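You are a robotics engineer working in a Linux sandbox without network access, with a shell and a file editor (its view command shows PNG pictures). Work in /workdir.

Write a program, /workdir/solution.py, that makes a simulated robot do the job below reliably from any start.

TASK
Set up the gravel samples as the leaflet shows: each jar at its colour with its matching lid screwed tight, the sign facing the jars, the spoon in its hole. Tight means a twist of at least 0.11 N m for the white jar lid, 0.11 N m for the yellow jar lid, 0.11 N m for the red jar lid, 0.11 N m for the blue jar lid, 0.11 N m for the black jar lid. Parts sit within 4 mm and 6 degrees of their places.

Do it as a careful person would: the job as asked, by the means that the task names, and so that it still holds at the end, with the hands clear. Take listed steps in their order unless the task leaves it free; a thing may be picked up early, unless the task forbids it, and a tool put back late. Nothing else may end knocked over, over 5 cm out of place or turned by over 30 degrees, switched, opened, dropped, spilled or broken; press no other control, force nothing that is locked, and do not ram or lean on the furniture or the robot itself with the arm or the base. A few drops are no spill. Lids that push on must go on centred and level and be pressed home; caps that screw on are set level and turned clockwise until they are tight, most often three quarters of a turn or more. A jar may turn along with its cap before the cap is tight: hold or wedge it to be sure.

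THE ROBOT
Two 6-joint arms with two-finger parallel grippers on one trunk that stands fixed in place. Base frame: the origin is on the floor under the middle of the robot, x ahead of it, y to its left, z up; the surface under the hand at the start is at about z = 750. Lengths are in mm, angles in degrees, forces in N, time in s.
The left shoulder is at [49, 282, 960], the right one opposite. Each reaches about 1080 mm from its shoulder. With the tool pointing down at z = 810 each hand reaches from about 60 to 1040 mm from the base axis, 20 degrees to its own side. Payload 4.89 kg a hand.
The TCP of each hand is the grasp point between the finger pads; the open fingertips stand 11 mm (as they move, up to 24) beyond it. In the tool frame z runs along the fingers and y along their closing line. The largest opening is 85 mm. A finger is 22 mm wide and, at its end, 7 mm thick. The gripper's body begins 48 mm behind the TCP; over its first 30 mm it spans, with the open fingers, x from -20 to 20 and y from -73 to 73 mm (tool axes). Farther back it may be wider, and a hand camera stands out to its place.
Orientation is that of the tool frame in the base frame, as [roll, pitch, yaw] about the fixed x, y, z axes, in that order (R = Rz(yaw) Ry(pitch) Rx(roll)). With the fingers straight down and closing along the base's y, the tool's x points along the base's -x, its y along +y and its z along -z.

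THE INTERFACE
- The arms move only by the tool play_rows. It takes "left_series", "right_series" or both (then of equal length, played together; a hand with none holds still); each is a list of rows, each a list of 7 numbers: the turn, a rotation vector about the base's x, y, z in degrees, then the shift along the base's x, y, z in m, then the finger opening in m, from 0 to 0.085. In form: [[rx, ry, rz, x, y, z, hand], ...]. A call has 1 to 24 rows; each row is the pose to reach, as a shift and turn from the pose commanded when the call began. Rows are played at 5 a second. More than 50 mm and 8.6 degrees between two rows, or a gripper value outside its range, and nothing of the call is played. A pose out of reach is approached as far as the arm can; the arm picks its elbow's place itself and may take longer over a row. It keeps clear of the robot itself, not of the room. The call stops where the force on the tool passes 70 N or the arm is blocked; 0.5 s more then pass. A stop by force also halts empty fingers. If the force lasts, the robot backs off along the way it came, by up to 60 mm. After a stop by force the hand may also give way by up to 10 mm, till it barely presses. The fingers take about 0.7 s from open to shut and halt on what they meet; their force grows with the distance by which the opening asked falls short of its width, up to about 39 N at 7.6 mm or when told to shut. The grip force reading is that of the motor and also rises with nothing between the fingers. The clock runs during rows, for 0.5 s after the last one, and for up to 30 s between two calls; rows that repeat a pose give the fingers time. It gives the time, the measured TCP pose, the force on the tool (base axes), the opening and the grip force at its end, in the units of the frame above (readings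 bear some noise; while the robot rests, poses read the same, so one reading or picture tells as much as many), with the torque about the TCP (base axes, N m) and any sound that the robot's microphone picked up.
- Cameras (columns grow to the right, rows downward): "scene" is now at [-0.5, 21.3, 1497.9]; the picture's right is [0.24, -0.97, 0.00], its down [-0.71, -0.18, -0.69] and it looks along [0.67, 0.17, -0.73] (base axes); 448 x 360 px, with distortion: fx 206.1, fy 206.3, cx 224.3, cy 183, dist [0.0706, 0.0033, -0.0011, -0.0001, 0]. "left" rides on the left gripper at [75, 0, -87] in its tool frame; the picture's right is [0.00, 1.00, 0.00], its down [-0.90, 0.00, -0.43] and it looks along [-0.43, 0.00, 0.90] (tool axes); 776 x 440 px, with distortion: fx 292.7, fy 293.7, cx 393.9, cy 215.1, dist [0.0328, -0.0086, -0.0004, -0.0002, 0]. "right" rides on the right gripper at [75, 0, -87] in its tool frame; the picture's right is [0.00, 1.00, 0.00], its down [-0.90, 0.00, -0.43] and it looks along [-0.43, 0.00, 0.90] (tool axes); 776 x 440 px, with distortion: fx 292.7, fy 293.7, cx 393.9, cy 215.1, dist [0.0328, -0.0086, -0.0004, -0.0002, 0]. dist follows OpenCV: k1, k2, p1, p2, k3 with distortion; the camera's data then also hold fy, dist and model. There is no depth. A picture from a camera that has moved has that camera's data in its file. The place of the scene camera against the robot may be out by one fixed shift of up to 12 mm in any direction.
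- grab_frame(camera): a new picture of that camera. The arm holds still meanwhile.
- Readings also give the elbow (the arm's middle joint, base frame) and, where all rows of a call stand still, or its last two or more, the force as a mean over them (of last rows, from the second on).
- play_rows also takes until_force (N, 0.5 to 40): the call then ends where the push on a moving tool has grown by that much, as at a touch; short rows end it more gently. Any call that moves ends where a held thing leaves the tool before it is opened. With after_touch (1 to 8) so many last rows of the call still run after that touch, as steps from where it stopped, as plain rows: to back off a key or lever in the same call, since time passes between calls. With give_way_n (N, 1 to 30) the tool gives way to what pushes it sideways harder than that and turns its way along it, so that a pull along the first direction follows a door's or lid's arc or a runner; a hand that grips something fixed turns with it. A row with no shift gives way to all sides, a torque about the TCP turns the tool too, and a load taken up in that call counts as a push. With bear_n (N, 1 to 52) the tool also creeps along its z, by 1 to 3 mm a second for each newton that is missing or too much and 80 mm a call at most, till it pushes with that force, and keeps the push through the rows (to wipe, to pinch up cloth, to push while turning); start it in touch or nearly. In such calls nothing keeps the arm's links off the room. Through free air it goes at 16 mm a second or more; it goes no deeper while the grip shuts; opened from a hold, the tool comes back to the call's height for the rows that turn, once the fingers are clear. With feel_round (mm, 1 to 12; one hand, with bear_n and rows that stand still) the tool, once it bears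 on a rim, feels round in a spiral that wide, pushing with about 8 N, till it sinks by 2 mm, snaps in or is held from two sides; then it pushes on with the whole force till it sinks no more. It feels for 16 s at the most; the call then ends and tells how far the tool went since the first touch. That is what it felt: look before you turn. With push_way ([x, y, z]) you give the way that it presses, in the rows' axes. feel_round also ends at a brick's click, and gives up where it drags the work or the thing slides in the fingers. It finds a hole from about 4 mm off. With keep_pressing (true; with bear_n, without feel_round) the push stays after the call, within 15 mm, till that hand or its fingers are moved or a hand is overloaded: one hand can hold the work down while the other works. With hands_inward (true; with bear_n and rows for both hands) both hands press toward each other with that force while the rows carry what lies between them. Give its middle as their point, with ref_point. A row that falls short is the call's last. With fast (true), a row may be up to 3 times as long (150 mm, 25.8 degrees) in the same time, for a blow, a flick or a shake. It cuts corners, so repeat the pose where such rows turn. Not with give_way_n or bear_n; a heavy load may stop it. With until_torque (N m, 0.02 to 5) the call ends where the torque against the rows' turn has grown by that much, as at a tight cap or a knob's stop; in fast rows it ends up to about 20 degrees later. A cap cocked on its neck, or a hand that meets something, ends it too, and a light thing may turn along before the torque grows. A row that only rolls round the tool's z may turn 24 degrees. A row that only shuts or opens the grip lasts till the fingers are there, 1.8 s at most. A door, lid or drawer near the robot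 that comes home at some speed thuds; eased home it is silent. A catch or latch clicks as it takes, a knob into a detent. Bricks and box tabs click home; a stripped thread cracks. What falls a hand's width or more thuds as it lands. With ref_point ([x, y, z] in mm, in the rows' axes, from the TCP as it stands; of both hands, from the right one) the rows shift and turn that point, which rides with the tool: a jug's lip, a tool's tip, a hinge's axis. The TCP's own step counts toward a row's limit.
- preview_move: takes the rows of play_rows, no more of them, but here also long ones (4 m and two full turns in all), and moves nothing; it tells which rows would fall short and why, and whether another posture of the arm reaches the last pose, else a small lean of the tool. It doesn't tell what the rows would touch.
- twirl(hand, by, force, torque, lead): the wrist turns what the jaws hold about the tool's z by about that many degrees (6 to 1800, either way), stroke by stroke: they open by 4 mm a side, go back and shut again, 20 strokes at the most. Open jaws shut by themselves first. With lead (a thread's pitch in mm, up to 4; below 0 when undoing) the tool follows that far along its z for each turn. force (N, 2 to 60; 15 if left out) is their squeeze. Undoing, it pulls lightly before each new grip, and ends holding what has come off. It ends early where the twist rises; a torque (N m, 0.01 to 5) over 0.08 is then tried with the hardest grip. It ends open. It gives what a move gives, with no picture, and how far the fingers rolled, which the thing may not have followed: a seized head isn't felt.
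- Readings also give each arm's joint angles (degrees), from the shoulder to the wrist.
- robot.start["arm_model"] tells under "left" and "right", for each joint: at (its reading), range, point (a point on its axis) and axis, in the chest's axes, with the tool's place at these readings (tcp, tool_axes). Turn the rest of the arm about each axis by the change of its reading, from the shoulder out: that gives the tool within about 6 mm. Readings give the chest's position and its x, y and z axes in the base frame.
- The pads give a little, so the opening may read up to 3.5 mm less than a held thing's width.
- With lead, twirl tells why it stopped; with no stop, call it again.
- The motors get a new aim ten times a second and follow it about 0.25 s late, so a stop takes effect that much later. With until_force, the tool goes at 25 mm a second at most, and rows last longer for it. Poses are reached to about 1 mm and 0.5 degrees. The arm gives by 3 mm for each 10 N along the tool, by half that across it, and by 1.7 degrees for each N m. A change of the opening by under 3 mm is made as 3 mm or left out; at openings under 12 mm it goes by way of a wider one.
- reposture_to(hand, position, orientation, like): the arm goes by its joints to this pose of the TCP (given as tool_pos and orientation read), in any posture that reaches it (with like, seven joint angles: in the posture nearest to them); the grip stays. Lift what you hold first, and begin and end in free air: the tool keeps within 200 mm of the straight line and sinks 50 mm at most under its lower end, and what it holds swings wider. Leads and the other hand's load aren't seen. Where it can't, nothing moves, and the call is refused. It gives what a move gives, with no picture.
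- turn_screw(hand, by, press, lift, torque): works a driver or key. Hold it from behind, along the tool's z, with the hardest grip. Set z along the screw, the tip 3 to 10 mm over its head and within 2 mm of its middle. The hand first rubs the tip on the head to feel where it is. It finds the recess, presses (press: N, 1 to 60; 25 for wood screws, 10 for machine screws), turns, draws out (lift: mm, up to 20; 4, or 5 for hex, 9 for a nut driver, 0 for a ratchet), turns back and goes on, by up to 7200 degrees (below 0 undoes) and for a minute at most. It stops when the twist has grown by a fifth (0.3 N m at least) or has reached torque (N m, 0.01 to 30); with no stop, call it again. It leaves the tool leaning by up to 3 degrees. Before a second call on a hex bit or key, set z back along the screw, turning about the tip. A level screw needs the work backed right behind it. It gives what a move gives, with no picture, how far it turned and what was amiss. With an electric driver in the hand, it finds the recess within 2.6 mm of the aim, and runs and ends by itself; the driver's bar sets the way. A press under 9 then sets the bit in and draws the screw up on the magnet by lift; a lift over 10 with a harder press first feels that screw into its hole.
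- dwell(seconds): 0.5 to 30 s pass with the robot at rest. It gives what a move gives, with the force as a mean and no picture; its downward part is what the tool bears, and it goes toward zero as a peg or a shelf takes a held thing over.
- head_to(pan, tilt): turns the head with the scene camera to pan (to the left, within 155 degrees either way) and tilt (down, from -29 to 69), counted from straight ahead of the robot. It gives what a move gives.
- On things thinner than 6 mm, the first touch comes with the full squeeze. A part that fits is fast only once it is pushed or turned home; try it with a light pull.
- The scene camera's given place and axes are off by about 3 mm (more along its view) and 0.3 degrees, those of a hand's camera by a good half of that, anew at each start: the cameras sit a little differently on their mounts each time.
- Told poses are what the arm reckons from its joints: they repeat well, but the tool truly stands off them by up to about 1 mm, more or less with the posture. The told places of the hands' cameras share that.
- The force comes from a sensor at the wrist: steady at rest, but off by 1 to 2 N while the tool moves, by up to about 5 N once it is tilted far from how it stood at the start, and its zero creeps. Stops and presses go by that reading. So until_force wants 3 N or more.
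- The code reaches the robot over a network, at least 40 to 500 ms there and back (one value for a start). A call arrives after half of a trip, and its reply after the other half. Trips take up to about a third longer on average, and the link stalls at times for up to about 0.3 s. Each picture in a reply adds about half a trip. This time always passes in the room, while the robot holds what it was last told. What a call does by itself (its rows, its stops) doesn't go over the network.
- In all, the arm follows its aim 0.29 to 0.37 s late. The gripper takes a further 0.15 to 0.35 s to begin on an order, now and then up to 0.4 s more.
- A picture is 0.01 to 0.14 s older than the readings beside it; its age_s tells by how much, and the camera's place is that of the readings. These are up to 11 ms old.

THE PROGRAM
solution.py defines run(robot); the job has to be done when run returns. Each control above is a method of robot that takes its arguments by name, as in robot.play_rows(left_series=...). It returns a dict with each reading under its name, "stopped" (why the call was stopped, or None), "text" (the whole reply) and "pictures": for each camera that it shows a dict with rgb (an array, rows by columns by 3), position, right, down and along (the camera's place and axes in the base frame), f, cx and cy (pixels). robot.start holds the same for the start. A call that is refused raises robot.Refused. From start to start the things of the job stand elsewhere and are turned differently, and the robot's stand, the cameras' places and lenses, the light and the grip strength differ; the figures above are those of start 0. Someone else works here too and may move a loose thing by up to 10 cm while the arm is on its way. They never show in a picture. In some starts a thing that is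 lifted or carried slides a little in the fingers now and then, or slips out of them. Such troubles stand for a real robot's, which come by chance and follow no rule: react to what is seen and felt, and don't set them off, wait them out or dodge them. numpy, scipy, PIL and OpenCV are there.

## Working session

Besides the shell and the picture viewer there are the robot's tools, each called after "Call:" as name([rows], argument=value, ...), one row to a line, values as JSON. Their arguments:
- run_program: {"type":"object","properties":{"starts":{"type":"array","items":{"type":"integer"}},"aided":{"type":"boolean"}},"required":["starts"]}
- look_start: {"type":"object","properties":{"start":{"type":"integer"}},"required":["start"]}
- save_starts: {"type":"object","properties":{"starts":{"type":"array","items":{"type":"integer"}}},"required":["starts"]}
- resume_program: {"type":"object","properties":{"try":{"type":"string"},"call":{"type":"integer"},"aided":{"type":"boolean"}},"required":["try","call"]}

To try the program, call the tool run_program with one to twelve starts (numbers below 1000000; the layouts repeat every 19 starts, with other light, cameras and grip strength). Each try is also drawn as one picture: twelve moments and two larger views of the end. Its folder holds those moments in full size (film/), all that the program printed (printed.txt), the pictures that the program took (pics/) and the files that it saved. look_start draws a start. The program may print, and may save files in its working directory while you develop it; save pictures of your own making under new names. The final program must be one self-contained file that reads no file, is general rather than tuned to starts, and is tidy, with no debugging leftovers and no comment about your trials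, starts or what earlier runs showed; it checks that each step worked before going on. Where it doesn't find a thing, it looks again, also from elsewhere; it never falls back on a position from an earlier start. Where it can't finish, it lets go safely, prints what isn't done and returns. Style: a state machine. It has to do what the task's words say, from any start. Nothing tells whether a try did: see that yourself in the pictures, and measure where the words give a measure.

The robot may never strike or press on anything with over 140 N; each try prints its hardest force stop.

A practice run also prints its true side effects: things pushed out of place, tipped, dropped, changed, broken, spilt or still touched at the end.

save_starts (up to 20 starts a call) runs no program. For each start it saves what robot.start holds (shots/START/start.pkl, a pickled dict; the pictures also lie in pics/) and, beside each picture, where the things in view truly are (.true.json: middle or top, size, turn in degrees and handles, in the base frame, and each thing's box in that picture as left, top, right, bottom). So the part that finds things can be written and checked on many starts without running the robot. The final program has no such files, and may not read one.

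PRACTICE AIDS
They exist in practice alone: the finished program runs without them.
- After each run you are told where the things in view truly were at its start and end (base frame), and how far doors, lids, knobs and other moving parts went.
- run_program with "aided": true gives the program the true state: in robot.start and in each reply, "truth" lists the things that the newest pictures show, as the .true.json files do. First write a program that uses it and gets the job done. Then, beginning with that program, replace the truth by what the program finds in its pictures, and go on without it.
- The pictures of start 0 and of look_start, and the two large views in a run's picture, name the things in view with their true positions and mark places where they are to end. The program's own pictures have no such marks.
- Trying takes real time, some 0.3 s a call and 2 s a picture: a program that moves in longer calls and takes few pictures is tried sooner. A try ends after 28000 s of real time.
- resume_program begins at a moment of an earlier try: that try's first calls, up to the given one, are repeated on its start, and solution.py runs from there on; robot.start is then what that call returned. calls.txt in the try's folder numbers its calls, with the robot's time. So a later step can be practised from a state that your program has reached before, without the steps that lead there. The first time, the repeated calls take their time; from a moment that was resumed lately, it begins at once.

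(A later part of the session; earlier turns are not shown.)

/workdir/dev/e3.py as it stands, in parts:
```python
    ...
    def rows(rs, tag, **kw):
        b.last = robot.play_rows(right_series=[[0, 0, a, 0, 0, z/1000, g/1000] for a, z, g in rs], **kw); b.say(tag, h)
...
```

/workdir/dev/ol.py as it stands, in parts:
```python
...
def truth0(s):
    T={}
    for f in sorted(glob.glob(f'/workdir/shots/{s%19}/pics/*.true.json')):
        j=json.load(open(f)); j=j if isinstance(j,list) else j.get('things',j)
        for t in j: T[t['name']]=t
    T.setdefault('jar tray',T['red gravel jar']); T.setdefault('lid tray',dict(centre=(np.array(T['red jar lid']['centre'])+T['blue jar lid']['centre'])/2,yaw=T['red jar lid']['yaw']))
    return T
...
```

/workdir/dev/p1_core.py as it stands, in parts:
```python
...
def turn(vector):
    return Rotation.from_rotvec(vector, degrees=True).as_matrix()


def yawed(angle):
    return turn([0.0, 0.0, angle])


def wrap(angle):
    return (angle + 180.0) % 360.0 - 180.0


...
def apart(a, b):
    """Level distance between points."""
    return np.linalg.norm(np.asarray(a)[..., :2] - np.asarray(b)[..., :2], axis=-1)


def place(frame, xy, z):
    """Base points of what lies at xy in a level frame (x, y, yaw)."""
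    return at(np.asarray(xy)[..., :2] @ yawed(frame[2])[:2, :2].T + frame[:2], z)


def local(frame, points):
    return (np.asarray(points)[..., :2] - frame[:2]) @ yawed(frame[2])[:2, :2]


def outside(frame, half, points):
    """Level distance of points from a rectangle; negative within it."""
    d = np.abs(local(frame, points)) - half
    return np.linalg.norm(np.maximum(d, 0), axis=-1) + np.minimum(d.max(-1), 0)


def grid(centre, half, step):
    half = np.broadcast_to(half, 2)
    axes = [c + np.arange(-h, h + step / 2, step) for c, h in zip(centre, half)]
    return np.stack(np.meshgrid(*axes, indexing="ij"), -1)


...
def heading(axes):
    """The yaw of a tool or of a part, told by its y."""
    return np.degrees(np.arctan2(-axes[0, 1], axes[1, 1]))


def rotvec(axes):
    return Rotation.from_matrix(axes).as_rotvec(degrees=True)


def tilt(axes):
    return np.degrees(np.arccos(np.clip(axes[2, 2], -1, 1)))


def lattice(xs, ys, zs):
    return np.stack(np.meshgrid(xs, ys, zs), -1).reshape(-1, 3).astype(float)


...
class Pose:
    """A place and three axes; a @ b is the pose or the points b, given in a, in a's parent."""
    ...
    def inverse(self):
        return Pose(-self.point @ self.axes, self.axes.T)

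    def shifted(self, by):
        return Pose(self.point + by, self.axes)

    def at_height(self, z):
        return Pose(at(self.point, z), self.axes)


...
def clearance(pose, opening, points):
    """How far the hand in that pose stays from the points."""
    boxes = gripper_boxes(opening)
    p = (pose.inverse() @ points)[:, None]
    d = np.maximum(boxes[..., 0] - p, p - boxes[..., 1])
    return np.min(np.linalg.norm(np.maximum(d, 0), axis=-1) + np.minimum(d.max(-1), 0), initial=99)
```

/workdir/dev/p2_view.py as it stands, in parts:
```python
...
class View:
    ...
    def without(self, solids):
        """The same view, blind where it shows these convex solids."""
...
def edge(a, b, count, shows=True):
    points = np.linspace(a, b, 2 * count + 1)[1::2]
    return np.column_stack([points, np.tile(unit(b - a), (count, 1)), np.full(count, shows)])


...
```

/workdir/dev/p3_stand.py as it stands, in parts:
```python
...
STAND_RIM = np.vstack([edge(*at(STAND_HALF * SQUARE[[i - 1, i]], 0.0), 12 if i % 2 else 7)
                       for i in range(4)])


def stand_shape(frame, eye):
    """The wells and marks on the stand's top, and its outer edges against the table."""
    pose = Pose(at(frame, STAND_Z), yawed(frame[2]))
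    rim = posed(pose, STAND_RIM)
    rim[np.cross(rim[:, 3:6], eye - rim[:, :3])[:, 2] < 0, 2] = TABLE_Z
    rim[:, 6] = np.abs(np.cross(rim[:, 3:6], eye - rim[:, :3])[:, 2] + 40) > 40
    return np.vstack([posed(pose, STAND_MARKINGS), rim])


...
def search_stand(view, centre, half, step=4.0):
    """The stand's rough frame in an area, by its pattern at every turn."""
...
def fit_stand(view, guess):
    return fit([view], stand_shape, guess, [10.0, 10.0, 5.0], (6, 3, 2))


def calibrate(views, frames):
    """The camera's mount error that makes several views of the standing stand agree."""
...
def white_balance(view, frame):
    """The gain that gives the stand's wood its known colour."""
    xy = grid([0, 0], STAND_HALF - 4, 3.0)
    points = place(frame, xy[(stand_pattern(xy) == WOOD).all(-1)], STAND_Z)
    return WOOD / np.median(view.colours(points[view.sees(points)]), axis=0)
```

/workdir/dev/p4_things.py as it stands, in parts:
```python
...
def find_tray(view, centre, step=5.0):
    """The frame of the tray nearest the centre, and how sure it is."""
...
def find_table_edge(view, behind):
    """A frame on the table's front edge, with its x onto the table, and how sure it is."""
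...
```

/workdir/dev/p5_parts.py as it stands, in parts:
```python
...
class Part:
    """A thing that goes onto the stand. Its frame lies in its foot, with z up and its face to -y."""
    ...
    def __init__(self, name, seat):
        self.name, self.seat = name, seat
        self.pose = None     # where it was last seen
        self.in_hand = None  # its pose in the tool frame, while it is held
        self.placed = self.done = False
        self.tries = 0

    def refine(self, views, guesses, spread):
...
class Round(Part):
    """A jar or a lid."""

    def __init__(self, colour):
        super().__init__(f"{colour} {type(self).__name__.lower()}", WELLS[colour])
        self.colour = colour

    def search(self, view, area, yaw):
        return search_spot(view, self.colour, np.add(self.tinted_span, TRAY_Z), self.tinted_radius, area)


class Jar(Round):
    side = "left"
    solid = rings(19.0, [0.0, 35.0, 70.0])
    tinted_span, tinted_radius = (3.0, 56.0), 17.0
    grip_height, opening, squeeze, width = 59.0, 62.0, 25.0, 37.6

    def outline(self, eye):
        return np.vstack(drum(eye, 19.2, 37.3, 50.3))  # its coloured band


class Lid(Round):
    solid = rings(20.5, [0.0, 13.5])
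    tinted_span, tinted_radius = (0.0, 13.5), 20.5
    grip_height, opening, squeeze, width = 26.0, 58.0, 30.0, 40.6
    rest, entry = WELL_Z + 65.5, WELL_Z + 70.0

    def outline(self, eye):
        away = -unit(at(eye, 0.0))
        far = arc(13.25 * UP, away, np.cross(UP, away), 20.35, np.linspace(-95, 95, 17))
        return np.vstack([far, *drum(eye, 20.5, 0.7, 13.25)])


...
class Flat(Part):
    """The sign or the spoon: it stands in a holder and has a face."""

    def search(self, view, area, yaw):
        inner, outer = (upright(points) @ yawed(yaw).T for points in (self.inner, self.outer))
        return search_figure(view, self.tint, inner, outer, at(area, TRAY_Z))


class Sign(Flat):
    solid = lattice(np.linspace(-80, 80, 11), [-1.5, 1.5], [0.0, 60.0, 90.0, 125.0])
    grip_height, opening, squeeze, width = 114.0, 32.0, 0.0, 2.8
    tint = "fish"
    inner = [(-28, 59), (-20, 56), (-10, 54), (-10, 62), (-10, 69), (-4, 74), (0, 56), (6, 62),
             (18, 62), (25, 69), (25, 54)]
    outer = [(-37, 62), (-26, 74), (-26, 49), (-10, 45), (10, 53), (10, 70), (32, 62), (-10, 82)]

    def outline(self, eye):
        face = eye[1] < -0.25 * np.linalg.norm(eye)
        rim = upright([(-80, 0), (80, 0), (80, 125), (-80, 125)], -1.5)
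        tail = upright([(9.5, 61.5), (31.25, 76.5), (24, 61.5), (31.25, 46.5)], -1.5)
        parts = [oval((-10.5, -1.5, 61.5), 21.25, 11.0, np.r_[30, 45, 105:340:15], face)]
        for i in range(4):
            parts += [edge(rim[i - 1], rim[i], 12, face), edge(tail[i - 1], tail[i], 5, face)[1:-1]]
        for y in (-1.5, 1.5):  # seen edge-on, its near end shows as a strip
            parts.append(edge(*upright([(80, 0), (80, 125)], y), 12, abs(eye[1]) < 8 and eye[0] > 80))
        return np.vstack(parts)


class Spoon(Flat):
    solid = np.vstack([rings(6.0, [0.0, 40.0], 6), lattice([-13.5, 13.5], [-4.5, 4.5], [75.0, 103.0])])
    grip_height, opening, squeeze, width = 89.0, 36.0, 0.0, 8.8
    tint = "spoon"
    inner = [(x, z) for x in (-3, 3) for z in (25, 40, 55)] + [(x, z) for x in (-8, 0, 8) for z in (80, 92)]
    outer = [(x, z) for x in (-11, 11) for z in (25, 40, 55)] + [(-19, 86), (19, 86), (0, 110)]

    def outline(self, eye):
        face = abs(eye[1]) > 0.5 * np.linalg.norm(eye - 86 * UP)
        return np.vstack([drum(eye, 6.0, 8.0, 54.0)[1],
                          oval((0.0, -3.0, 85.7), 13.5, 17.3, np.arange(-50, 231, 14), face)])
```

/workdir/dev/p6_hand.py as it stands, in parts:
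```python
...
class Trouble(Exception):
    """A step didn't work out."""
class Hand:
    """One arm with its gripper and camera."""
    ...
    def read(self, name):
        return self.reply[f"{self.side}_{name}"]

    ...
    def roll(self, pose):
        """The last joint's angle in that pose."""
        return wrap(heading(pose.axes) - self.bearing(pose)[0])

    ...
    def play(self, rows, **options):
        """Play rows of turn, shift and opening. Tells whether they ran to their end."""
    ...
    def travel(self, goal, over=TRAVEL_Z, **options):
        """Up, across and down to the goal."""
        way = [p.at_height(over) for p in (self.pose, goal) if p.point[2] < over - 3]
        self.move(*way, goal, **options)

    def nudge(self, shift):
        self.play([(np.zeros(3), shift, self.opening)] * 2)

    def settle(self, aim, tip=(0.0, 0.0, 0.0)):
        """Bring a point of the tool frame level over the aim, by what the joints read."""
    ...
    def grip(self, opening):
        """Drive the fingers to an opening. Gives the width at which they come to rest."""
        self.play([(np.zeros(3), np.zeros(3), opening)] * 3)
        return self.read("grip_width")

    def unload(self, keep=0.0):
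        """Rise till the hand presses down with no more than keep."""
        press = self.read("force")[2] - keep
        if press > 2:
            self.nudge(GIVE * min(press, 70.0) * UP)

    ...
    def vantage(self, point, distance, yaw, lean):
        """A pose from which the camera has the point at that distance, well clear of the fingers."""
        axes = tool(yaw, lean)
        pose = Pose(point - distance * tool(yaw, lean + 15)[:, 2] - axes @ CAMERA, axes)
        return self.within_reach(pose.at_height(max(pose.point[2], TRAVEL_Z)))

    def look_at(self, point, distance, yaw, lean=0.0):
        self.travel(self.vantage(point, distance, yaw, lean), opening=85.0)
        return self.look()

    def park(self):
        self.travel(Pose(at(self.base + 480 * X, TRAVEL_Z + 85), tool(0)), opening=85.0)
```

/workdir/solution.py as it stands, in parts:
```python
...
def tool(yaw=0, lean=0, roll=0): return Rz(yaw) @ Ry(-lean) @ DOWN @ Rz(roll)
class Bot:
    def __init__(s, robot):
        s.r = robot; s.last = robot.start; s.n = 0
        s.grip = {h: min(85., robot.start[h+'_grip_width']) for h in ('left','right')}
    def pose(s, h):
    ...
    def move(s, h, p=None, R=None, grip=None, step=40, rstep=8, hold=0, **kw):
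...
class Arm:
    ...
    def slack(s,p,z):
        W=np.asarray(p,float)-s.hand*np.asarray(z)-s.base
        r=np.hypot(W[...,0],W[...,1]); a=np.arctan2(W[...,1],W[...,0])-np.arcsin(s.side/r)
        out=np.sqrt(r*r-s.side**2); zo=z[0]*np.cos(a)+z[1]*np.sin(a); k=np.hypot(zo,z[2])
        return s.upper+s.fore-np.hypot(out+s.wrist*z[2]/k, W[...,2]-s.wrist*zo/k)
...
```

```bash
cd /workdir; cat > dev/p7_job.py <<'E'

# ---------------------------------------------------------------- the job

CARRY_Z = WELL_Z + 88.0   # a foot at this height clears the jars and their lids
STAND_GRIP = np.array([0.0, -6.0, 3.0])  # from the middle of its top: a finger in two wells each
TIGHT_Z = WELL_Z + 59.5   # the foot of a lid that is screwed home
TIGHT_TORQUE = 0.16       # the 0.11 asked for, and a margin for the sensor
STROKE = 80.0
SPIRAL = [(0, 0), (0, 1), (0, -1), (1.3, 0), (-1.3, 0), (1, 1.8), (-1, -1.8), (-1, 1.8), (1, -1.8)]


class Job:
    """The state machine. Each state does one step, checks it and gives the next state."""

    def __init__(self, robot):
        self.robot = robot
        self.hands = {side: Hand(robot, side) for side in ("left", "right")}
        self.jars = {colour: Jar(colour) for colour in reversed(COLOURS)}
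        self.sign = Sign("sign", SLOT)
        self.parts = [*self.jars.values(), *map(Lid, COLOURS), self.sign, Spoon("spoon", HOLE)]
        self.part = self.stand = self.table = None
        self.trays = {}
        self.tries = 0

    def run(self):
        state = self.survey
        while state:
            try:
                state = state()
            except (Trouble, self.robot.Refused) as trouble:
                print(f"{state.__name__} ({self.part.name if self.part else 'stand'}): {trouble}")
                state = None if state == self.finish else self.recover

    @property
    def hand(self):
        return self.hands[self.part.side]

    @property
    def watcher(self):
        return self.hands["right" if self.part.side == "left" else "left"]

    # ------------------------------------------------------------ states: the stand

    def survey(self):
        """Find the stand, the trays, the parts and the table's front edge."""
        for side, hand in self.hands.items():
            wide = self.scout(hand)
            tray, _ = find_tray(wide, self.stand[:2] + [0, 280 * hand.sign])
            near = hand.look_at(at(tray, TRAY_Z), 340, -25 * hand.sign * self.tries)
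            self.trays[side], met = find_tray(near, tray[:2])
            if met < 0.35:
                raise Trouble(f"no tray on the {side}")
            for part in self.loose(side):
                part.pose = self.spot(part, [wide, near])
            if side == "left":
                hand.park()
        between = np.mean(list(self.trays.values()), axis=0)
        self.table, met = find_table_edge(hand.look_at(at(between, TABLE_Z) - 70 * X, 400, 90), between)
        if met < 0.5:
            raise Trouble("the table's edge doesn't show")
        hand.park()
        return self.arrange

    def arrange(self):
        """Bring the stand to where both hands can work on it, unless it is there."""
        goal = self.best_stand_frame()
        if self.stand_margin(self.stand[:2], self.stand[2]) > min(self.stand_margin(goal[:2], goal[2]) - 12, 10):
            return self.gauge
        self.count_try()
        hand, grasp = self.plan_stand_grip()
        hand.travel(grasp.shifted(70 * UP), opening=80.0)
        before, self.stand = self.stand, self.find_stand(hand.look())
        if apart(before, self.stand) > 8 or abs(wrap(before[2] - self.stand[2])) > 3:
            hand.park()
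            return self.arrange
        grasp = stand_pose(self.stand) @ stand_pose(before).inverse() @ grasp
        hand.move(grasp.shifted(26 * UP))
        if not hand.move(grasp, step=4.0, until_force=5):
            raise Trouble("the fingers didn't go into the wells")
        if abs(hand.grip(45.0) - 56.0) > 4:
            raise Trouble("the fingers didn't get hold of it")
        way = self.plan_stand_way(hand, grasp, goal)
        hand.move(way[0], step=10.0)
        hand.move(*way[1:], step=20.0)
        hand.move(way[-1].shifted(-45 * UP), step=3.0, until_force=7)
        hand.unload()
        hand.grip(76.0)
        self.stand = goal
        self.stand = self.find_stand(hand.look_at(at(goal, STAND_Z), 300, heading(way[-1].axes)))
        hand.park()
        return self.arrange

    def gauge(self):
        """Learn how each camera sits on its hand, from looking at the stand from several sides."""
        for hand in self.hands.values():
            views = [hand.look_at(at(self.stand, STAND_Z), 240, -hand.sign * yaw, lean)
                     for yaw, lean in ((-50, 0), (40, 0), (130, 0), (60, 22))]
            frames = np.array([self.find_stand(view) for view in views])
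            if apart(frames, frames[-1]).max() > 15:
                self.stand = frames[-1]
                raise Trouble("it moved while the cameras were gauged")
            hand.mount, self.stand = calibrate(views, frames)
            hand.gain = hand.gain * np.mean([white_balance(v, self.stand) for v in views], axis=0)
            if min(fit([v], stand_shape, self.stand, [0.05] * 3, (2,))[1] for v in views) < 0.6:
                raise Trouble(f"the {hand.side} camera's views don't agree")
            hand.park()
        return self.choose

    # ------------------------------------------------------------ states: one part

    def choose(self):
        """Take up the next part in the leaflet's order."""
        self.part = next((part for part in self.parts if not part.done), None)
        if self.part is None:
            return self.inspect
        self.watch()
        return self.check if self.part.placed else self.locate

    def hunt(self):
        """Look for the part afresh, from other sides each time."""
        self.count_try()
        hand, tray = self.hand, self.trays[self.part.side]
        swing = 25 * (self.part.tries % 3)
        views = [hand.look_at(at(tray, TRAY_Z), 360, -hand.sign * (yaw - swing), lean)
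                 for yaw, lean in ((20, 15), (90, 0))]
        for part in self.loose(hand.side):
            part.pose = self.spot(part, views)
        return self.locate

    def locate(self):
        """Measure the part from close by."""
        part, hand = self.part, self.hand
        if part.pose is None:
            return self.hunt
        if isinstance(part, Flat):
            views = [hand.look_at(part.pose @ (60 * UP), 215, heading(part.pose.axes) + yaw, 38)
                     for yaw in (75, 125)]
        else:
            hand.travel(self.plan_grip().shifted(part.approach * UP), opening=part.opening)
            views = [hand.look()]
        rough = self.spot(part, views, part.pose.point)
        if rough is None:
            return self.hunt
        part.pose, met = part.refine(views, scatter(rough), part.standing_spread)
        return self.grasp if met > 0.4 else self.hunt

    def grasp(self):
        part, hand = self.part, self.hand
        grasp = self.plan_grip()
        above = grasp.shifted(part.approach * UP)
        if apart(above.point, hand.pose.point) > 20 or np.abs(above.axes - hand.pose.axes).max() > 0.1:
            hand.travel(above, opening=part.opening)
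        else:
            hand.move(above)
        if not hand.move(grasp, step=5.0, until_force=5):
            raise Trouble("the fingers met something on the way down")
        nominal = grasp.inverse() @ Pose(part.pose.point, yawed(heading(grasp.axes) + 180))
        hand.settle(part.pose.point, nominal.point)
        if isinstance(part, Round):
            pose, met = part.refine([hand.look()], [part.pose], part.standing_spread)
            if met < 0.3 or apart(pose.point, part.pose.point) > 4:
                raise Trouble("it isn't between the fingers")
        if abs(hand.grip(part.squeeze) - part.width) > 2.4:
            raise Trouble(f"the fingers shut to {hand.read('grip_width')} mm")
        part.in_hand = Pose((hand.pose.inverse() @ part.pose.point) * [1, 0, 1], nominal.axes)
        hand.move(hand.pose.shifted(25 * UP), step=9.0)
        return self.carry

    def carry(self):
        """Bring the held part over its place."""
        part, hand = self.part, self.hand
        goal = self.plan_put(part.in_hand).shifted((CARRY_Z - part.rest) * UP)
        hand.travel(goal, over=goal.point[2] + 50 * self.sign.placed, step=30.0)
        return self.align

    def align(self):
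        """See with both cameras where the stand is and how the part sits in the fingers."""
        part, hand = self.part, self.hand
        self.check_hold()
        held = hand.pose @ part.in_hand
        own, other = hand.look(), self.watcher.look().without(hand.solids())
        seen = self.find_stand(other.without([held @ part.solid]))
        before, self.stand = self.stand, seen
        if apart(place(before, part.seat, 0), place(seen, part.seat, 0)) > 10:
            self.count_try()
            self.watch()
            return self.carry
        bare = own.without([held @ part.solid, *self.solids(placed=True)])
        frame, met = fit([bare], stand_shape, seen, [2.0, 2.0, 0.1])
        if met > 0.45:
            other.eye = other.eye + place(frame, part.seat, 0) - place(seen, part.seat, 0)
            self.stand = frame
        views = [self.screened(view, held.point) for view in (own, other)]
        pose, met = part.refine(views, [held], part.held_spread)
        if met < 0.55:
            pose, met = part.refine(views, slips(hand.pose, part.in_hand), part.held_spread)
        change = held.inverse() @ pose
        if met > 0.35 and (part.tries or np.linalg.norm(change.point) > 1.5 or tilt(change.axes) > 3):
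            part.in_hand = hand.pose.inverse() @ pose
        part.aim = place(self.stand, part.seat, part.rest)
        if isinstance(part, Lid):
            jar = self.jars[part.colour]
            pose, met = jar.refine([v.without([held @ part.solid]) for v in views],
                                   [self.seated(jar)], [0.7, 0.7, 0, 0, 0, 0])
            if met > 0.35 and apart(pose.point, part.aim) < 2.5:
                part.aim = at(pose.point, part.rest)
        return self.insert

    def insert(self):
        """Lower the part into its place, feeling round it where it meets the rim."""
        part, hand = self.part, self.hand
        put = self.plan_put(part.in_hand)
        put = put.shifted(part.aim - put @ part.in_hand.point)
        foot, rise = part.in_hand.point, part.entry - part.rest
        if not hand.move(put.shifted((CARRY_Z - part.rest - 4) * UP), put.shifted((rise + 5) * UP),
                         step=5.0, until_force=5):
            raise Trouble("it met something above its place")
        for offset in SPIRAL[:5 + 4 * part.tries]:
            shift = yawed(self.stand[2]) @ at(offset, 0.0)
            hand.settle(part.aim + shift, foot)
            start = hand.pose
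            free = hand.move(start.shifted(-(rise + 11) * UP), step=2.0, until_force=4)
            self.check_hold()
            depth = part.entry - (hand.pose @ foot)[2]
            if depth > 0.55 * rise:
                if isinstance(part, Lid):
                    part.placed = True
                    return self.screw
                return self.release
            hand.nudge((start.point[2] - hand.pose.point[2] + GIVE * hand.read("force")[2]) * UP)
        raise Trouble("it doesn't go in")

    def screw(self):
        """Turn the lid on, pressing the jar into its well so that it can't turn along."""
        part, hand = self.part, self.hand
        if part.in_hand is None:
            axis = part.pose.point
            start = self.plan_put(part.nominal_hold(0))
            hand.travel(Pose(at(axis, TIGHT_Z + 65), start.axes), opening=50.0)
            hand.settle(axis)
            if not hand.move(hand.pose.at_height(TIGHT_Z + 28), step=4.0, until_force=5):
                raise Trouble("the fingers met something beside it")
            hand.grip(part.squeeze)
        else:
            axis = hand.pose @ part.in_hand.point
            if apart(axis, hand.pose.point) > 1.2 or hand.pose.axes[2, 2] > -0.9996:
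                hand.unload()
                hand.grip(50.0)
                hand.move(Pose(at(axis, part.rest + 24), tool(heading(hand.pose.axes))), step=10.0)
                hand.grip(part.squeeze)
            part.in_hand = None
        still, shut = np.zeros(3), part.squeeze
        turns = np.outer(np.linspace(0.25, 1, 4), STROKE * UP)
        for stroke in range(14):
            press = float(np.clip(12 + 4 * (stroke - 1) * (stroke > 3), 12, 42))
            zero = hand.read("moment")[2] if stroke else 0.0
            before = heading(hand.pose.axes)
            hand.play([(-t, still, shut) for t in turns], bear_n=press, until_torque=0.25)
            torque = hand.read("moment")[2] - zero
            if abs(hand.read("grip_width") - part.width) > 2.4 or hand.pose.point[2] < TIGHT_Z + 4:
                raise Trouble("the fingers slid off it")
            if stroke > 3 and torque > TIGHT_TORQUE:
                part.tight = True
                return self.release
            back = turns * wrap(before - heading(hand.pose.axes)) / STROKE
            lift = GIVE * max(hand.read("force")[2], 0.0) * UP
            again = lift + (TIGHT_Z + 26 - hand.pose.point[2]) * UP
            hand.play([(still, lift, shut), (still, lift, 49.0), *((t, lift, 49.0) for t in back),
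                       (back[-1], again, 49.0), (back[-1], again, shut)])
        raise Trouble("it doesn't get tight")

    def release(self):
        part, hand = self.part, self.hand
        hand.unload()
        hand.grip(part.width + 13)
        part.in_hand, part.placed = None, True
        hand.move(hand.pose.shifted(45 * UP), hand.pose.shifted(80 * UP), step=20.0)
        return self.check

    def check(self):
        """See that the part sits in its place."""
        part = self.part
        view = self.watcher.look().without(self.hand.solids())
        self.stand = self.find_stand(view)
        part.done = self.verify(part, [view])
        if not part.done:
            view = self.hand.look_at(self.seated(part) @ (40 * UP), 260, -60 * self.hand.sign, 25)
            self.stand = self.find_stand(view)
            part.done = self.verify(part, [view])
        if part.done:
            return self.choose
        self.count_try()
        return self.screw if part.placed and isinstance(part, Lid) else self.hunt

    # ------------------------------------------------------------ states: the end, and trouble

    def inspect(self):
        """Look over the whole stand once more."""
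        hand = self.hands["right"]
        self.hands["left"].park()
        views = [hand.look_at(at(self.stand, STAND_Z + 45), 270, self.stand[2] + 90 + yaw, 38)
                 for yaw in (25, -15)]
        self.stand = self.find_stand(views[0])
        for part in self.parts:
            part.done = self.verify(part, views)
        if all(part.done for part in self.parts):
            return self.finish
        self.count_try()
        hand.park()
        return self.choose

    def recover(self):
        """Get clear, and go on from what the hand still holds."""
        owner = self.part or self
        owner.tries += 1
        if owner.tries > MOST_TRIES:
            return self.finish
        if self.part is None:
            for hand in self.hands.values():
                self.let_go(hand)
                hand.park()
            return self.inspect if any(part.placed for part in self.parts) else self.survey
        if self.part.in_hand is not None and self.holds():
            return self.carry
        self.part.in_hand = None
        self.let_go(self.hand)
        return self.check if self.part.placed else self.hunt

    def finish(self):
        left = [part.name for part in self.parts if not part.done]
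        print("Not done: " + ", ".join(left) if left else "All parts are in place.")
        for hand in self.hands.values():
            self.let_go(hand)
            hand.park()

    # ------------------------------------------------------------ helpers: handling

    def count_try(self):
        owner = self.part or self
        owner.tries += 1
        if owner.tries > MOST_TRIES:
            raise Trouble("too many tries")

    def holds(self):
        return self.hand.read("grip_width") > (self.part.width + self.part.squeeze) / 2

    def check_hold(self):
        if not self.holds():
            raise Trouble("it slipped out of the fingers")

    def let_go(self, hand):
        """Set down what the hand holds, open it a little and rise."""
        if hand.read("grip_width") > hand.opening + 1.5 and hand.read("force")[2] < 3:
            hand.move(hand.pose.at_height(TABLE_Z + 28), step=4.0, until_force=5)
        hand.unload()
        if hand.read("grip_width") > hand.opening + 1.5:
            hand.grip(min(hand.read("grip_width") + 14, 85.0))
        hand.move(hand.pose.at_height(max(hand.pose.point[2] + 1, TRAVEL_Z)), step=25.0)

    def watch(self):
        """Put the free hand where its camera has the stand in view, out of the other arm's way."""
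        hand, watcher = self.hand, self.watcher
        yaw = watcher.sign * np.clip(watcher.sign * (self.stand[2] + 90) - 12, -35, 0)
        pose = watcher.vantage(at(self.stand, STAND_Z + 40), 345, yaw, 40)
        if np.linalg.norm(pose.point - watcher.pose.point) > 20:
            if apart(pose.point, hand.pose.point) < 160 and self.part.in_hand is None:
                hand.park()
            watcher.travel(pose, opening=85.0)

    # ------------------------------------------------------------ helpers: seeing

    def loose(self, side):
        return [part for part in self.parts if part.side == side and not part.placed]

    def seated(self, part):
        z = TIGHT_Z if isinstance(part, Lid) else part.rest
        return Pose(place(self.stand, part.seat, z), yawed(self.stand[2]))

    def solids(self, placed):
        """The other parts' shapes: those on the stand, or those that aren't."""
        return [(self.seated(part) if placed else part.pose) @ part.solid for part in self.parts
                if part.placed == placed and (placed or part is not self.part and part.pose)]

    def screened(self, view, point):
        """The view without the parts on the stand that are nearer to it than the point."""
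        return view.without([solid for solid in self.solids(placed=True)
                             if apart(solid.mean(0), point) > 30 and np.ptp(solid, axis=0).max() < 110
                             and apart(solid.mean(0), view.eye) < apart(point, view.eye)])

    def scout(self, hand):
        """A wide view that shows the stand; the camera's colours are balanced on its wood."""
        for ahead, aside, yaw in ((500, 190, 0), (420, 260, -15), (560, 120, -30), (380, 100, 15)):
            point = hand.base + [ahead + 15 * self.tries, -hand.sign * aside, 0]
            hand.travel(Pose(at(point, TABLE_Z + 380), tool(hand.sign * yaw, 20)), opening=85.0)
            view = hand.look()
            rough, score = search_stand(view, [view.eye[0] + 340, 0], [400, 500])
            frame, met = fit_stand(view, rough)
            if score > 0.6 and met > 0.5:
                gain = white_balance(view, frame)
                self.stand, hand.gain, view.rgb = frame, hand.gain * gain, view.rgb * np.float32(gain)
                return view
        raise Trouble("it is nowhere to be seen")

    def find_stand(self, view):
        """The stand's frame in this view, even if it has been moved."""
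        load = [stand_pose(self.stand).inverse() @ solid for solid in self.solids(placed=True)]

        def fitted(guess):
            return fit_stand(view.without([stand_pose(guess) @ solid for solid in load]), guess)

        frame, met = fitted(self.stand)
        if met < 0.6:
            frame, met = max((frame, met), fitted(search_stand(view, self.stand[:2], 300)[0]),
                             key=lambda found: found[1])
        if met < 0.45:
            raise Trouble("the stand doesn't show")
        return frame

    def spot(self, part, views, near=None):
        """The rough pose of a standing part, close to a point or else anywhere about its tray."""
        tray = self.trays[part.side]
        area = grid(tray[:2], 250.0, 2.5) if near is None else grid(near[:2], 60.0, 2.0)
        score = cv2.blur(np.mean([part.search(view, area, tray[2]) for view in views], axis=0), (3, 3))
        if near is None:
            score -= 0.25 * (outside(tray, TRAY_HALF, area) > -15)
            score[(outside(self.stand, STAND_HALF, area) < 12) | (local(tray, area)[..., 1] > 135)] = 0
        else:
            score[apart(area, near) > 20] = 0
        xy = area.reshape(-1, 2)[score.argmax()]
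        if score.max() < 0.22:
            return None
        return Pose(at(xy, TRAY_Z if outside(tray, TRAY_HALF, xy) < 0 else TABLE_Z), yawed(tray[2]))

    def verify(self, part, views):
        """Whether the views show the part home in its place; notes where it is if it is near it."""
        home = self.seated(part)
        views = [self.screened(view, home.point) for view in views]
        pose, met = part.refine(views, [home, home.shifted(5 * UP)], part.seated_spread)
        part.pose, part.placed = pose, met > 0.3
        if isinstance(part, Lid) and not part.tight:
            return False
        return part.placed and abs(pose.point[2] - home.point[2]) < 3

    # ------------------------------------------------------------ helpers: planning

    def obstacles(self):
        """Points on all that a hand has to miss."""
        rim = lattice(np.linspace(-1, 1, 15), [-1, 1], [0])[:, :2]
        rim = np.vstack([rim, rim[:, ::-1]])
        rims = [place(tray, TRAY_HALF * rim, RIM_Z) for tray in self.trays.values()]
        return np.vstack([*self.solids(True), *self.solids(False), *rims,
                          place(self.stand, STAND_HALF * rim, STAND_Z)])

    def plan_put(self, in_hand):
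        """The tool's pose with the part in its place, the fingers clear of its neighbours."""
        part, hand = self.part, self.hand
        seat = place(self.stand, part.seat, part.rest)
        poses = [Pose(seat, yawed(self.stand[2] + yaw)) @ in_hand.inverse() for yaw in part.put_yaws]
        return max(poses, key=lambda pose: min(self.room(pose), 15, 165 - abs(hand.roll(pose))))

    def room(self, pose):
        """The arm's slack with the part carried above that pose."""
        return self.hand.slack(pose.at_height(CARRY_Z + self.part.grip_height))

    def plan_grip(self):
        """The most upright grip that reaches the part and its place and misses all else."""
        part, hand, points = self.part, self.hand, self.obstacles()
        options = []
        for lean, along in part.holds:
            in_hand = part.nominal_hold(lean, along)
            later = self.room(self.plan_put(in_hand))
            for rank, yaw in enumerate(part.grip_yaws):
                pose = Pose(part.pose.point, yawed(heading(part.pose.axes) + yaw)) @ in_hand.inverse()
                margin = min(later, self.room(pose), 165 - abs(hand.roll(pose)),
                             3 * clearance(pose, part.opening, points), 20)
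                options.append((margin - 0.1 * (lean + along) - 0.15 * rank, pose))
        return max(options, key=lambda option: option[0])[1]

    def stand_margin(self, xy, yaw):
        """The least margin of the stand at these places: to reach, edges and other things."""
        xy, axes = np.asarray(xy)[..., None, :], yawed(yaw)[:2, :2]
        wells, rim = xy + np.array(list(WELLS.values())) @ axes.T, xy + STAND_BORDER @ axes.T
        margins = [self.hands["right"].slack(Pose(at(wells, CARRY_Z + Lid.grip_height), tool(0))),
                   self.hands["left"].slack(Pose(at(wells, CARRY_Z + Jar.grip_height), tool(yaw, 15))),
                   3 * local(self.table, rim)[..., 0] + 15]
        margins += [3 * outside(tray, TRAY_HALF, rim) - 9 for tray in self.trays.values()]
        margins += [3 * (apart(rim, part.pose.point) - 25) for part in self.parts if part.pose]
        if self.sign.pose:
            sign = np.array([*self.sign.pose.point[:2], heading(self.sign.pose.axes)])
            margins.append(outside(sign, [80, 0], wells) - 70)
        facing = 3 * (68 - abs(wrap(yaw + 90)))
        return np.minimum(np.min([m.min(-1) for m in margins], axis=0), facing)

    def best_stand_frame(self):
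        area = grid(np.mean(list(self.trays.values()), axis=0)[:2], [150, 90], 3.0).reshape(-1, 2)
        options = []
        for yaw in range(-150, -29, 3):
            score = (np.minimum(self.stand_margin(area, yaw), 36) - 0.02 * apart(area, self.stand)
                     - 0.15 * abs(yaw + 90))
            options.append((score.max(), np.array([*area[score.argmax()], yaw])))
        return max(options, key=lambda option: option[0])[1]

    def plan_stand_grip(self):
        point = stand_pose(self.stand) @ STAND_GRIP
        points = np.vstack(self.solids(False))
        options = []
        for hand in self.hands.values():
            for yaw in (self.stand[2] - 90, self.stand[2] + 90):
                for lean in (0, 4, 8, 12, 16):
                    pose = Pose(point, tool(yaw, lean))
                    margin = min(hand.slack(pose.shifted(70 * UP)), 165 - abs(hand.roll(pose)),
                                 2 * clearance(pose, 80, points), 20)
                    options.append((margin - 0.3 * lean + 0.01 * hand.slack(pose), hand, pose))
        return max(options, key=lambda option: option[0])[1:]

    def plan_stand_way(self, hand, grasp, goal):
        """Tool poses that lift the stand, turn it where there is room and bring it over its goal."""
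        in_hand = grasp.inverse() @ stand_pose(self.stand)
        start, end = (pose.shifted(30 * UP) for pose in (grasp, stand_pose(goal) @ in_hand.inverse()))
        tall = np.vstack([solid for solid in self.solids(False) if solid[:, 2].max() > STAND_Z])
        options = []
        for xy in grid(goal[:2] + [30, 0], [45, 75], 15.0).reshape(-1, 2):
            way = [start, *(Pose(at(xy, start.point[2]), p.axes) for p in (start, end)), end]
            poses = [p @ in_hand for a, b in zip(way, way[1:]) for p in hand.between(a, b, 20)]
            gaps = [outside(np.array([*p.point[:2], heading(p.axes)]), STAND_HALF, tall).min() for p in poses]
            cost = np.sum(np.minimum(np.subtract(gaps, 25), 0) ** 2)
            options.append((cost + apart(xy, start.point) + 1.1 * apart(xy, end.point), way))
        return min(options, key=lambda option: option[0])[1]


def run(robot):
    Job(robot).run()
E
python3 - <<'E'
s=open('/workdir/dev/p7_job.py').read()
s=s.replace("STROKE = 80.0\n","STROKE = 80.0\nMOST_TRIES = 8\n")
open('/workdir/dev/p7_job.py','w').write(s)
s=open('/workdir/dev/p3_stand.py').read()
s=s.replace('''def stand_shape(frame, eye):''','''def stand_pose(frame):
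    return Pose(at(frame, STAND_Z), yawed(frame[2]))


def stand_shape(frame, eye):''').replace("    pose = Pose(at(frame, STAND_Z), yawed(frame[2]))\n    rim","    pose = stand_pose(frame)\n    rim")
s=s.replace('''for i in range(4)])

''','''for i in range(4)])
STAND_BORDER = np.vstack([STAND_RIM[:, :2], STAND_HALF * SQUARE])

''',1)
open('/workdir/dev/p3_stand.py','w').write(s)
s=open('/workdir/dev/p5_parts.py').read()
s=s.replace('''        self.placed = self.done = False
        self.tries = 0
''','''        self.aim = None      # where its foot is to go
        self.placed = self.tight = self.done = False
        self.tries = 0

    def nominal_hold(self, lean, along=0.0):
        """Its pose in the frame of a tool that grips it with that lean, that far off its middle."""
        return Pose([along, 0.0, self.grip_height], tool(180, lean)).inverse()
''')
s=s.replace('''    """A jar or a lid."""
''','''    """A jar or a lid."""

    standing_spread = (4, 4, 0, 0, 0, 0)
    held_spread = (3, 0.3, 5, 0, 3, 0)
    seated_spread = (0.3, 0.3, 4, 0, 0, 0)
''')
s=s.replace('''25.0, 37.6
''','''25.0, 37.6
    approach = 45.0
    holds = [(lean, 0) for lean in range(0, 31, 6)]
    grip_yaws = (180, 200, 160, 220, 240, 260, 280, 300, 320, 340, 0, 20)
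    put_yaws = (180, 195, 165, 210, 150)
''')
s=s.replace('''30.0, 40.6
''','''30.0, 40.6
    approach = 35.0
    holds = [(lean, 0) for lean in range(0, 21, 5)]
    grip_yaws = (300, 320, 280, 340, 260, 0, 240, 20, 220, 40, 200)
    put_yaws = (40, 220)  # the start of a stroke
''')
s=s.replace('''it stands in a holder and has a face."""
''','''it stands in a holder and has a face."""

    standing_spread = (4, 4, 0, 3, 0.5, 3)
    held_spread = (3, 0.5, 5, 0.5, 3, 0.3)
    seated_spread = (1, 0.3, 4, 3, 1, 0.3)
    approach = 48.0
    grip_yaws = put_yaws = (0,)
''')
s=s.replace('''0.0, 2.8
''','''0.0, 2.8
    holds = [(10, 0), (20, 0), (30, 0), (30, 20), (35, 40), (40, 60)]
''').replace('''0.0, 8.8
''','''0.0, 8.8
    holds = [(20, 0), (30, 0), (40, 0)]
''')
s+='''
def scatter(pose):
    """Guesses round a rough pose."""
    return [pose.shifted(2.5 * shift) for shift in (0 * X, X, -X, Y, -Y)]


def slips(tool_pose, in_hand):
    """Guesses for a part that has slid or swung between the fingers."""
    return [(tool_pose @ Pose([x, 0, 0], turn(swing * Y)) @ in_hand).shifted(-drop * UP)
            for x, drop, swing in [(0, 0, 0), (0, 4, 0), (0, 8, 0), (0, 12, 0), (0, -4, 0), (4, 2, 0), (-4, 2, 0),
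                                   (0, 2, 5), (0, 2, -5), (0, 4, 12), (0, 4, -12)]]

'''
open('/workdir/dev/p5_parts.py','w').write(s)
E
cat > dev/hook.py <<'E'

# ================= dev hook (never in the final file)
import pickle as _pk, time as _tm, traceback as _tb, sys as _sys
np.set_printoptions(precision=1, suppress=True, linewidth=250)
_run = run
def run(robot):
    global fit
    L = open('log.txt', 'w'); meta = []; T = {}; S = dict(n=0, t=0, job=None)
    def log(*a): L.write(' '.join(str(x) for x in a) + '\n'); L.flush()
    def tname(p): return {'Jar': f'{p.colour} gravel jar', 'Lid': f'{p.colour} jar lid', 'Sign': 'gravel sign', 'Spoon': 'green sample spoon'}[type(p).__name__]
    def note(r):
        for t in r.get('truth') or []:
            o = T.get(t['name']); T[t['name']] = t; j = S['job']
            mine = j and j.part and tname(j.part) == t['name']
            if o and not mine and (np.abs(np.subtract(o['centre'], t['centre'])).max() > 2.5 or abs(o['tilt'] - t['tilt']) > 5):
                log('   MOVED', t['name'], o['centre'], '->', t['centre'], o['yaw'], '->', t['yaw'], 'tilt', t['tilt'])
    note(robot.start)
    class R:
        start = robot.start; Refused = robot.Refused
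        def __getattr__(s, k):
            def call(**kw):
                S['n'] += 1; r = getattr(robot, k)(**kw); S['t'] = r.get('time', S['t']); note(r)
                if k == 'play_rows':
                    h = 'left' if 'left_series' in kw else 'right'; rows = kw[h + '_series']; a = np.array
                    txt = [x for x in r['text'].split('\n') if not x.startswith(('left', 'right', 'time', 'chest', 'head'))]
                    log(f"  {S['n']} t{r['time']} {h[0]} {len(rows)}r", a(rows[-1]) * [1, 1, 1, 1e3, 1e3, 1e3, 1e3], {k: v for k, v in kw.items() if 'series' not in k} or '', '>', a(r[h + '_tool_pos']), a(r[h + '_orientation']),
                        'F', a(r[h + '_force']), 'M', r[h + '_moment'], 'w', r[h + '_grip_width'], r[h + '_finger_force'], ' '.join(txt)[:260].replace('the force on the tool changed by as much as was asked', 'TOUCH'))
                return r
            return call
    look = Hand.look
    def look2(h):
        v = look(h); j = S['job']
        meta.append(dict(n=S['n'], side=h.side, mount=h.mount, gain=h.gain, state=S.get('state'), part=j.part and j.part.name, truth=dict(T), stand=j.stand, trays=dict(j.trays), table=j.table,
                         placed=[p.name for p in j.parts if p.placed], hands={k: (x.pose.point, x.pose.axes, x.read('grip_width')) for k, x in j.hands.items()},
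                         in_hand=j.part and j.part.in_hand and (j.part.in_hand.point, j.part.in_hand.axes)))
        _pk.dump(meta, open('meta.pkl', 'wb')); log(f"  {S['n']} look {h.side}")
        return v
    Hand.look = look2
    refine = Part.refine
    def refine2(p, views, guesses, spread):
        po, met = refine(p, views, guesses, spread); t = T.get(tname(p)); c = po @ [0, 0, p.solid[:, 2].max() / 2]; d = guesses[0].inverse() @ po
        log('   FIT', p.name, len(guesses), 'met %.2f' % met, c, 'd', d.point, rotvec(d.axes), *(('err', c - t['centre'], 'tilt', t['tilt']) if t else ()))
        return po, met
    Part.refine = refine2
    fit0 = fit
    def fit(views, shape, guess, *a):
        q, met = fit0(views, shape, guess, *a); t = T.get('wooden sample stand')
        if shape is stand_shape: log('   STAND met %.2f' % met, q, *(('err', q - [*t['centre'][:2], t['yaw']]) if t else ()))
        return q, met
    def wrapst(name):
        f = getattr(Job, name)
        def g(j):
            S['state'] = name; t0 = _tm.process_time(); log(f"== {name} {j.part.name if j.part else ''} call {S['n']} t{S['t']}")
            snap = dict(parts=[{k: ((v.point, v.axes) if isinstance(v, Pose) else v) for k, v in p.__dict__.items()} for p in j.parts], part=j.part and j.parts.index(j.part), state=name,
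                        job={k: v for k, v in j.__dict__.items() if k in ('stand', 'table', 'trays', 'tries')}, hands={k: dict(mount=h.mount, gain=h.gain, opening=h.opening) for k, h in j.hands.items()})
            S.setdefault('snaps', {}).setdefault(S['n'], _pk.dumps(snap)); _pk.dump(S['snaps'], open('snaps.pkl', 'wb'))
            try: return f(j)
            except Exception as e: log('!! ', type(e).__name__, e); raise
        g.__name__ = name; setattr(Job, name, g)
    for name in _STATES:
        if hasattr(Job, name): wrapst(name)
    S['job'] = j = Job(R())
    if _RESUME:
        snap = _pk.loads(_RESUME); j.__dict__.update(snap['job']); S['n'] = _CALL
        for p, d in zip(j.parts, snap['parts']): p.__dict__.update({k: (Pose(*v) if k in ('pose', 'in_hand') and v else v) for k, v in d.items()})
        for k, d in snap['hands'].items(): j.hands[k].__dict__.update(d)
        j.part = None if snap['part'] is None else j.parts[snap['part']]
        def first():
            del j.survey
            return _FIRST(j, log) or getattr(j, snap['state'])
        j.survey = first
    try: j.run()
    except Exception: print(_tb.format_exc()[-900:]); log(_tb.format_exc())
    print('t', S['t'], 'calls', S['n'], 'cpu', round(_tm.process_time()))
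_STATES = 'survey arrange gauge choose hunt locate grasp carry align insert screw release check inspect recover finish rescue'.split()
_RESUME = None
_FIRST = lambda j, log: None
E
cat > dev/mk.py <<'E'
import sys,glob,pickle
# mk.py [final | run call [extra.py]]
s=''.join(open(f).read() for f in sorted(glob.glob('/workdir/dev/p[0-9]_*.py')))
a=sys.argv[1:]
if a[:1]!=['final']:
    s+=open('/workdir/dev/hook.py').read()
    if a and not a[0].endswith('.py'):
        s+=f"_CALL={a[1]}\n_RESUME={pickle.load(open(f'/workdir/runs/{a[0]}/snaps.pkl','rb'))[int(a[1])]!r}\n"; a=a[2:]
    for f in a: s+=open(f).read()
compile(s,'s','exec'); open('/workdir/solution.py','w').write(s); print(len(s.splitlines()),'lines')
E
cat > dev/t5.py <<'E'
exec(open('/workdir/dev/ol.py').read())
edge0=np.array([515,665,615,665,715,615,615,615,615,665,665,665,615,665,665,565,515,565,615])+6
np.set_printoptions(precision=0)
for s in range(19):
    class Rb: start=load(f'/workdir/shots/{s}/start.pkl')
    T=truth0(s); j=Job(Rb); fr=lambda n: np.array([*T[n]['centre'][:2],T[n]['yaw']])
    j.stand=fr('wooden sample stand'); j.trays={'left':fr('jar tray'),'right':fr('lid tray')}; j.table=np.array([edge0[s],0,0.])
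    for p in j.parts:
        n={'Jar': f'{p.colour} gravel jar', 'Lid': f'{p.colour} jar lid', 'Sign': 'gravel sign', 'Spoon': 'green sample spoon'}[type(p).__name__]
        p.pose=Pose(at(fr(n),754.),yawed(fr(n)[2])) if n in T else Pose(place(j.trays['right'],[82,75],754.),yawed(j.trays['right'][2]))
    t=time.time(); g=j.best_stand_frame(); h,gr=j.plan_stand_grip(); way=j.plan_stand_way(h,gr,g); t=time.time()-t
    ih=gr.inverse()@stand_pose(j.stand); tall=np.vstack([x for x in j.solids(False) if x[:,2].max()>778])
    gap=min(outside(np.array([*(p@ih).point[:2],heading((p@ih).axes)]),STAND_HALF,tall).min() for a,b in zip(way,way[1:]) for p in h.between(a,b,10))
    ln=lambda p: round(180-tilt(p.axes))
    out=f"{s} {j.stand} m{j.stand_margin(j.stand[:2],j.stand[2]):.0f} -> {g} m{j.stand_margin(g[:2],g[2]):.0f} {h.side[0]} l{ln(gr)} s{h.slack(gr):.0f} roll {h.roll(gr):.0f}>{h.roll(way[-1]):.0f} gap{gap:.0f} {t:.1f}s |"
    j.stand=g
    for p in j.parts:
        j.part=p; q=j.plan_grip(); put=j.plan_put(q.inverse()@Pose(p.pose.point,yawed(heading(q.axes)+180)))
        m=min(j.room(q),j.room(put)); c=clearance(q,p.opening,j.obstacles())
        if m<20 or c<7 or ln(q)>p.holds[0][0]: out+=f" {p.name} y{heading(q.axes):.0f} l{ln(q)} s{m:.0f} c{c:.0f};"
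        p.placed=True
    print(out)
E
python3 dev/mk.py; python3 dev/t5.py
```

```text
1363 lines
0 [695.  45.  -4.] m-54 -> [665.  81. -87.] m33 l l0 s186 roll -73>-159 gap26 5.6s |
1 [849. -47.  94.] m-324 -> [792. -28. -90.] m37 r l0 s46 roll -12>161 gap40 5.6s | black jar y-89 l12 s30 c31; yellow lid y27 l5 s59 c7;
2 [781.  -3. 180.] m-74 -> [758. -29. -90.] m37 l l0 s92 roll 111>-156 gap40 5.5s | yellow lid y-49 l0 s92 c7;
3 [895. -13. 111.] m-273 -> [786. -18. -90.] m36 r l12 s39 roll 3>161 gap34 5.6s | black jar y-90 l6 s25 c32;
4 [887. 109. 120.] m-246 -> [760.  81. -90.] m-3 l l0 s37 roll 42>-164 gap48 5.6s | black jar y-35 l12 s24 c11; white jar y-55 l12 s27 c35; white lid y31 l0 s-3 c9; black lid y51 l20 s89 c7; sign y91 l40 s11 c15; spoon y91 l40 s23 c56;
5 [782. -16. 153.] m-147 -> [780. -13. -90.] m36 r l0 s93 roll 43>160 gap51 5.4s | black jar y-90 l6 s32 c32;
6 [ 800.  -27. -137.] m-17 -> [771. -12. -90.] m36 r l0 s89 roll 114>159 gap44 5.3s |
7 [776. 114.  29.] m-153 -> [670. 130. -90.] m28 l l0 s142 roll -47>-166 gap63 5.5s | black lid y50 l0 s155 c7;
8 [788. 151. -68.] m-38 -> [669. 130. -90.] m26 l l0 s154 roll 33>14 gap56 5.6s | yellow lid y28 l5 s64 c7; black lid y48 l5 s154 c6;
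9 [ 874.  100. -133.] m-145 -> [720.  78. -90.] m28 l l0 s56 roll -31>17 gap68 5.4s | black lid y50 l5 s139 c7; sign y90 l10 s20 c74;
10 [833.  39. 159.] m-129 -> [742.  38. -90.] m38 l l0 s64 roll 86>-160 gap66 5.3s | white jar y-92 l6 s23 c32;
11 [849.  40.  -2.] m-80 -> [796.  58. -39.] m5 l l0 s47 roll -75>-112 gap34 5.2s | black jar y-83 l6 s20 c32; black lid y49 l5 s26 c7; sign y89 l10 s-32 c74; spoon y89 l20 s-86 c56;
12 [799.   6. -25.] m5 -> [748. -20. -90.] m38 l l0 s77 roll -94>-157 gap34 5.3s | black lid y52 l0 s164 c7;
13 [842. 118. 149.] m-159 -> [783. 110. -54.] m16 l l0 s86 roll 71>-130 gap44 5.6s | white lid y28 l5 s28 c8; yellow lid y28 l5 s33 c7; black lid y48 l5 s33 c7; sign y88 l10 s-38 c73; spoon y88 l20 s-49 c56;
14 [845. 151.  16.] m-146 -> [712. 121. -90.] m5 l l0 s92 roll -64>-166 gap81 5.6s | white lid y30 l20 s9 c7; black lid y50 l20 s114 c7; sign y90 l20 s22 c57;
15 [754.  26.   2.] m-72 -> [764.  48. -36.] m34 l l0 s124 roll -68>-107 gap52 5.5s | black jar y-98 l6 s42 c32; sign y87 l10 s-2 c73; spoon y87 l20 s-62 c56;
16 [785.  71.  91.] m-333 -> [716.  70. -90.] m36 l l0 s115 roll 17>-162 gap44 5.3s |
17 [758. -58. 143.] m-177 -> [752. -44. -90.] m36 r l0 s134 roll 35>161 gap42 5.4s | black jar y-95 l0 s19 c33;
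18 [881. -67. -80.] m-63 -> [782. -42. -90.] m37 r l0 s37 roll -5>-18 gap33 5.3s | black jar y-87 l12 s29 c31; black lid y49 l0 s141 c7;
```

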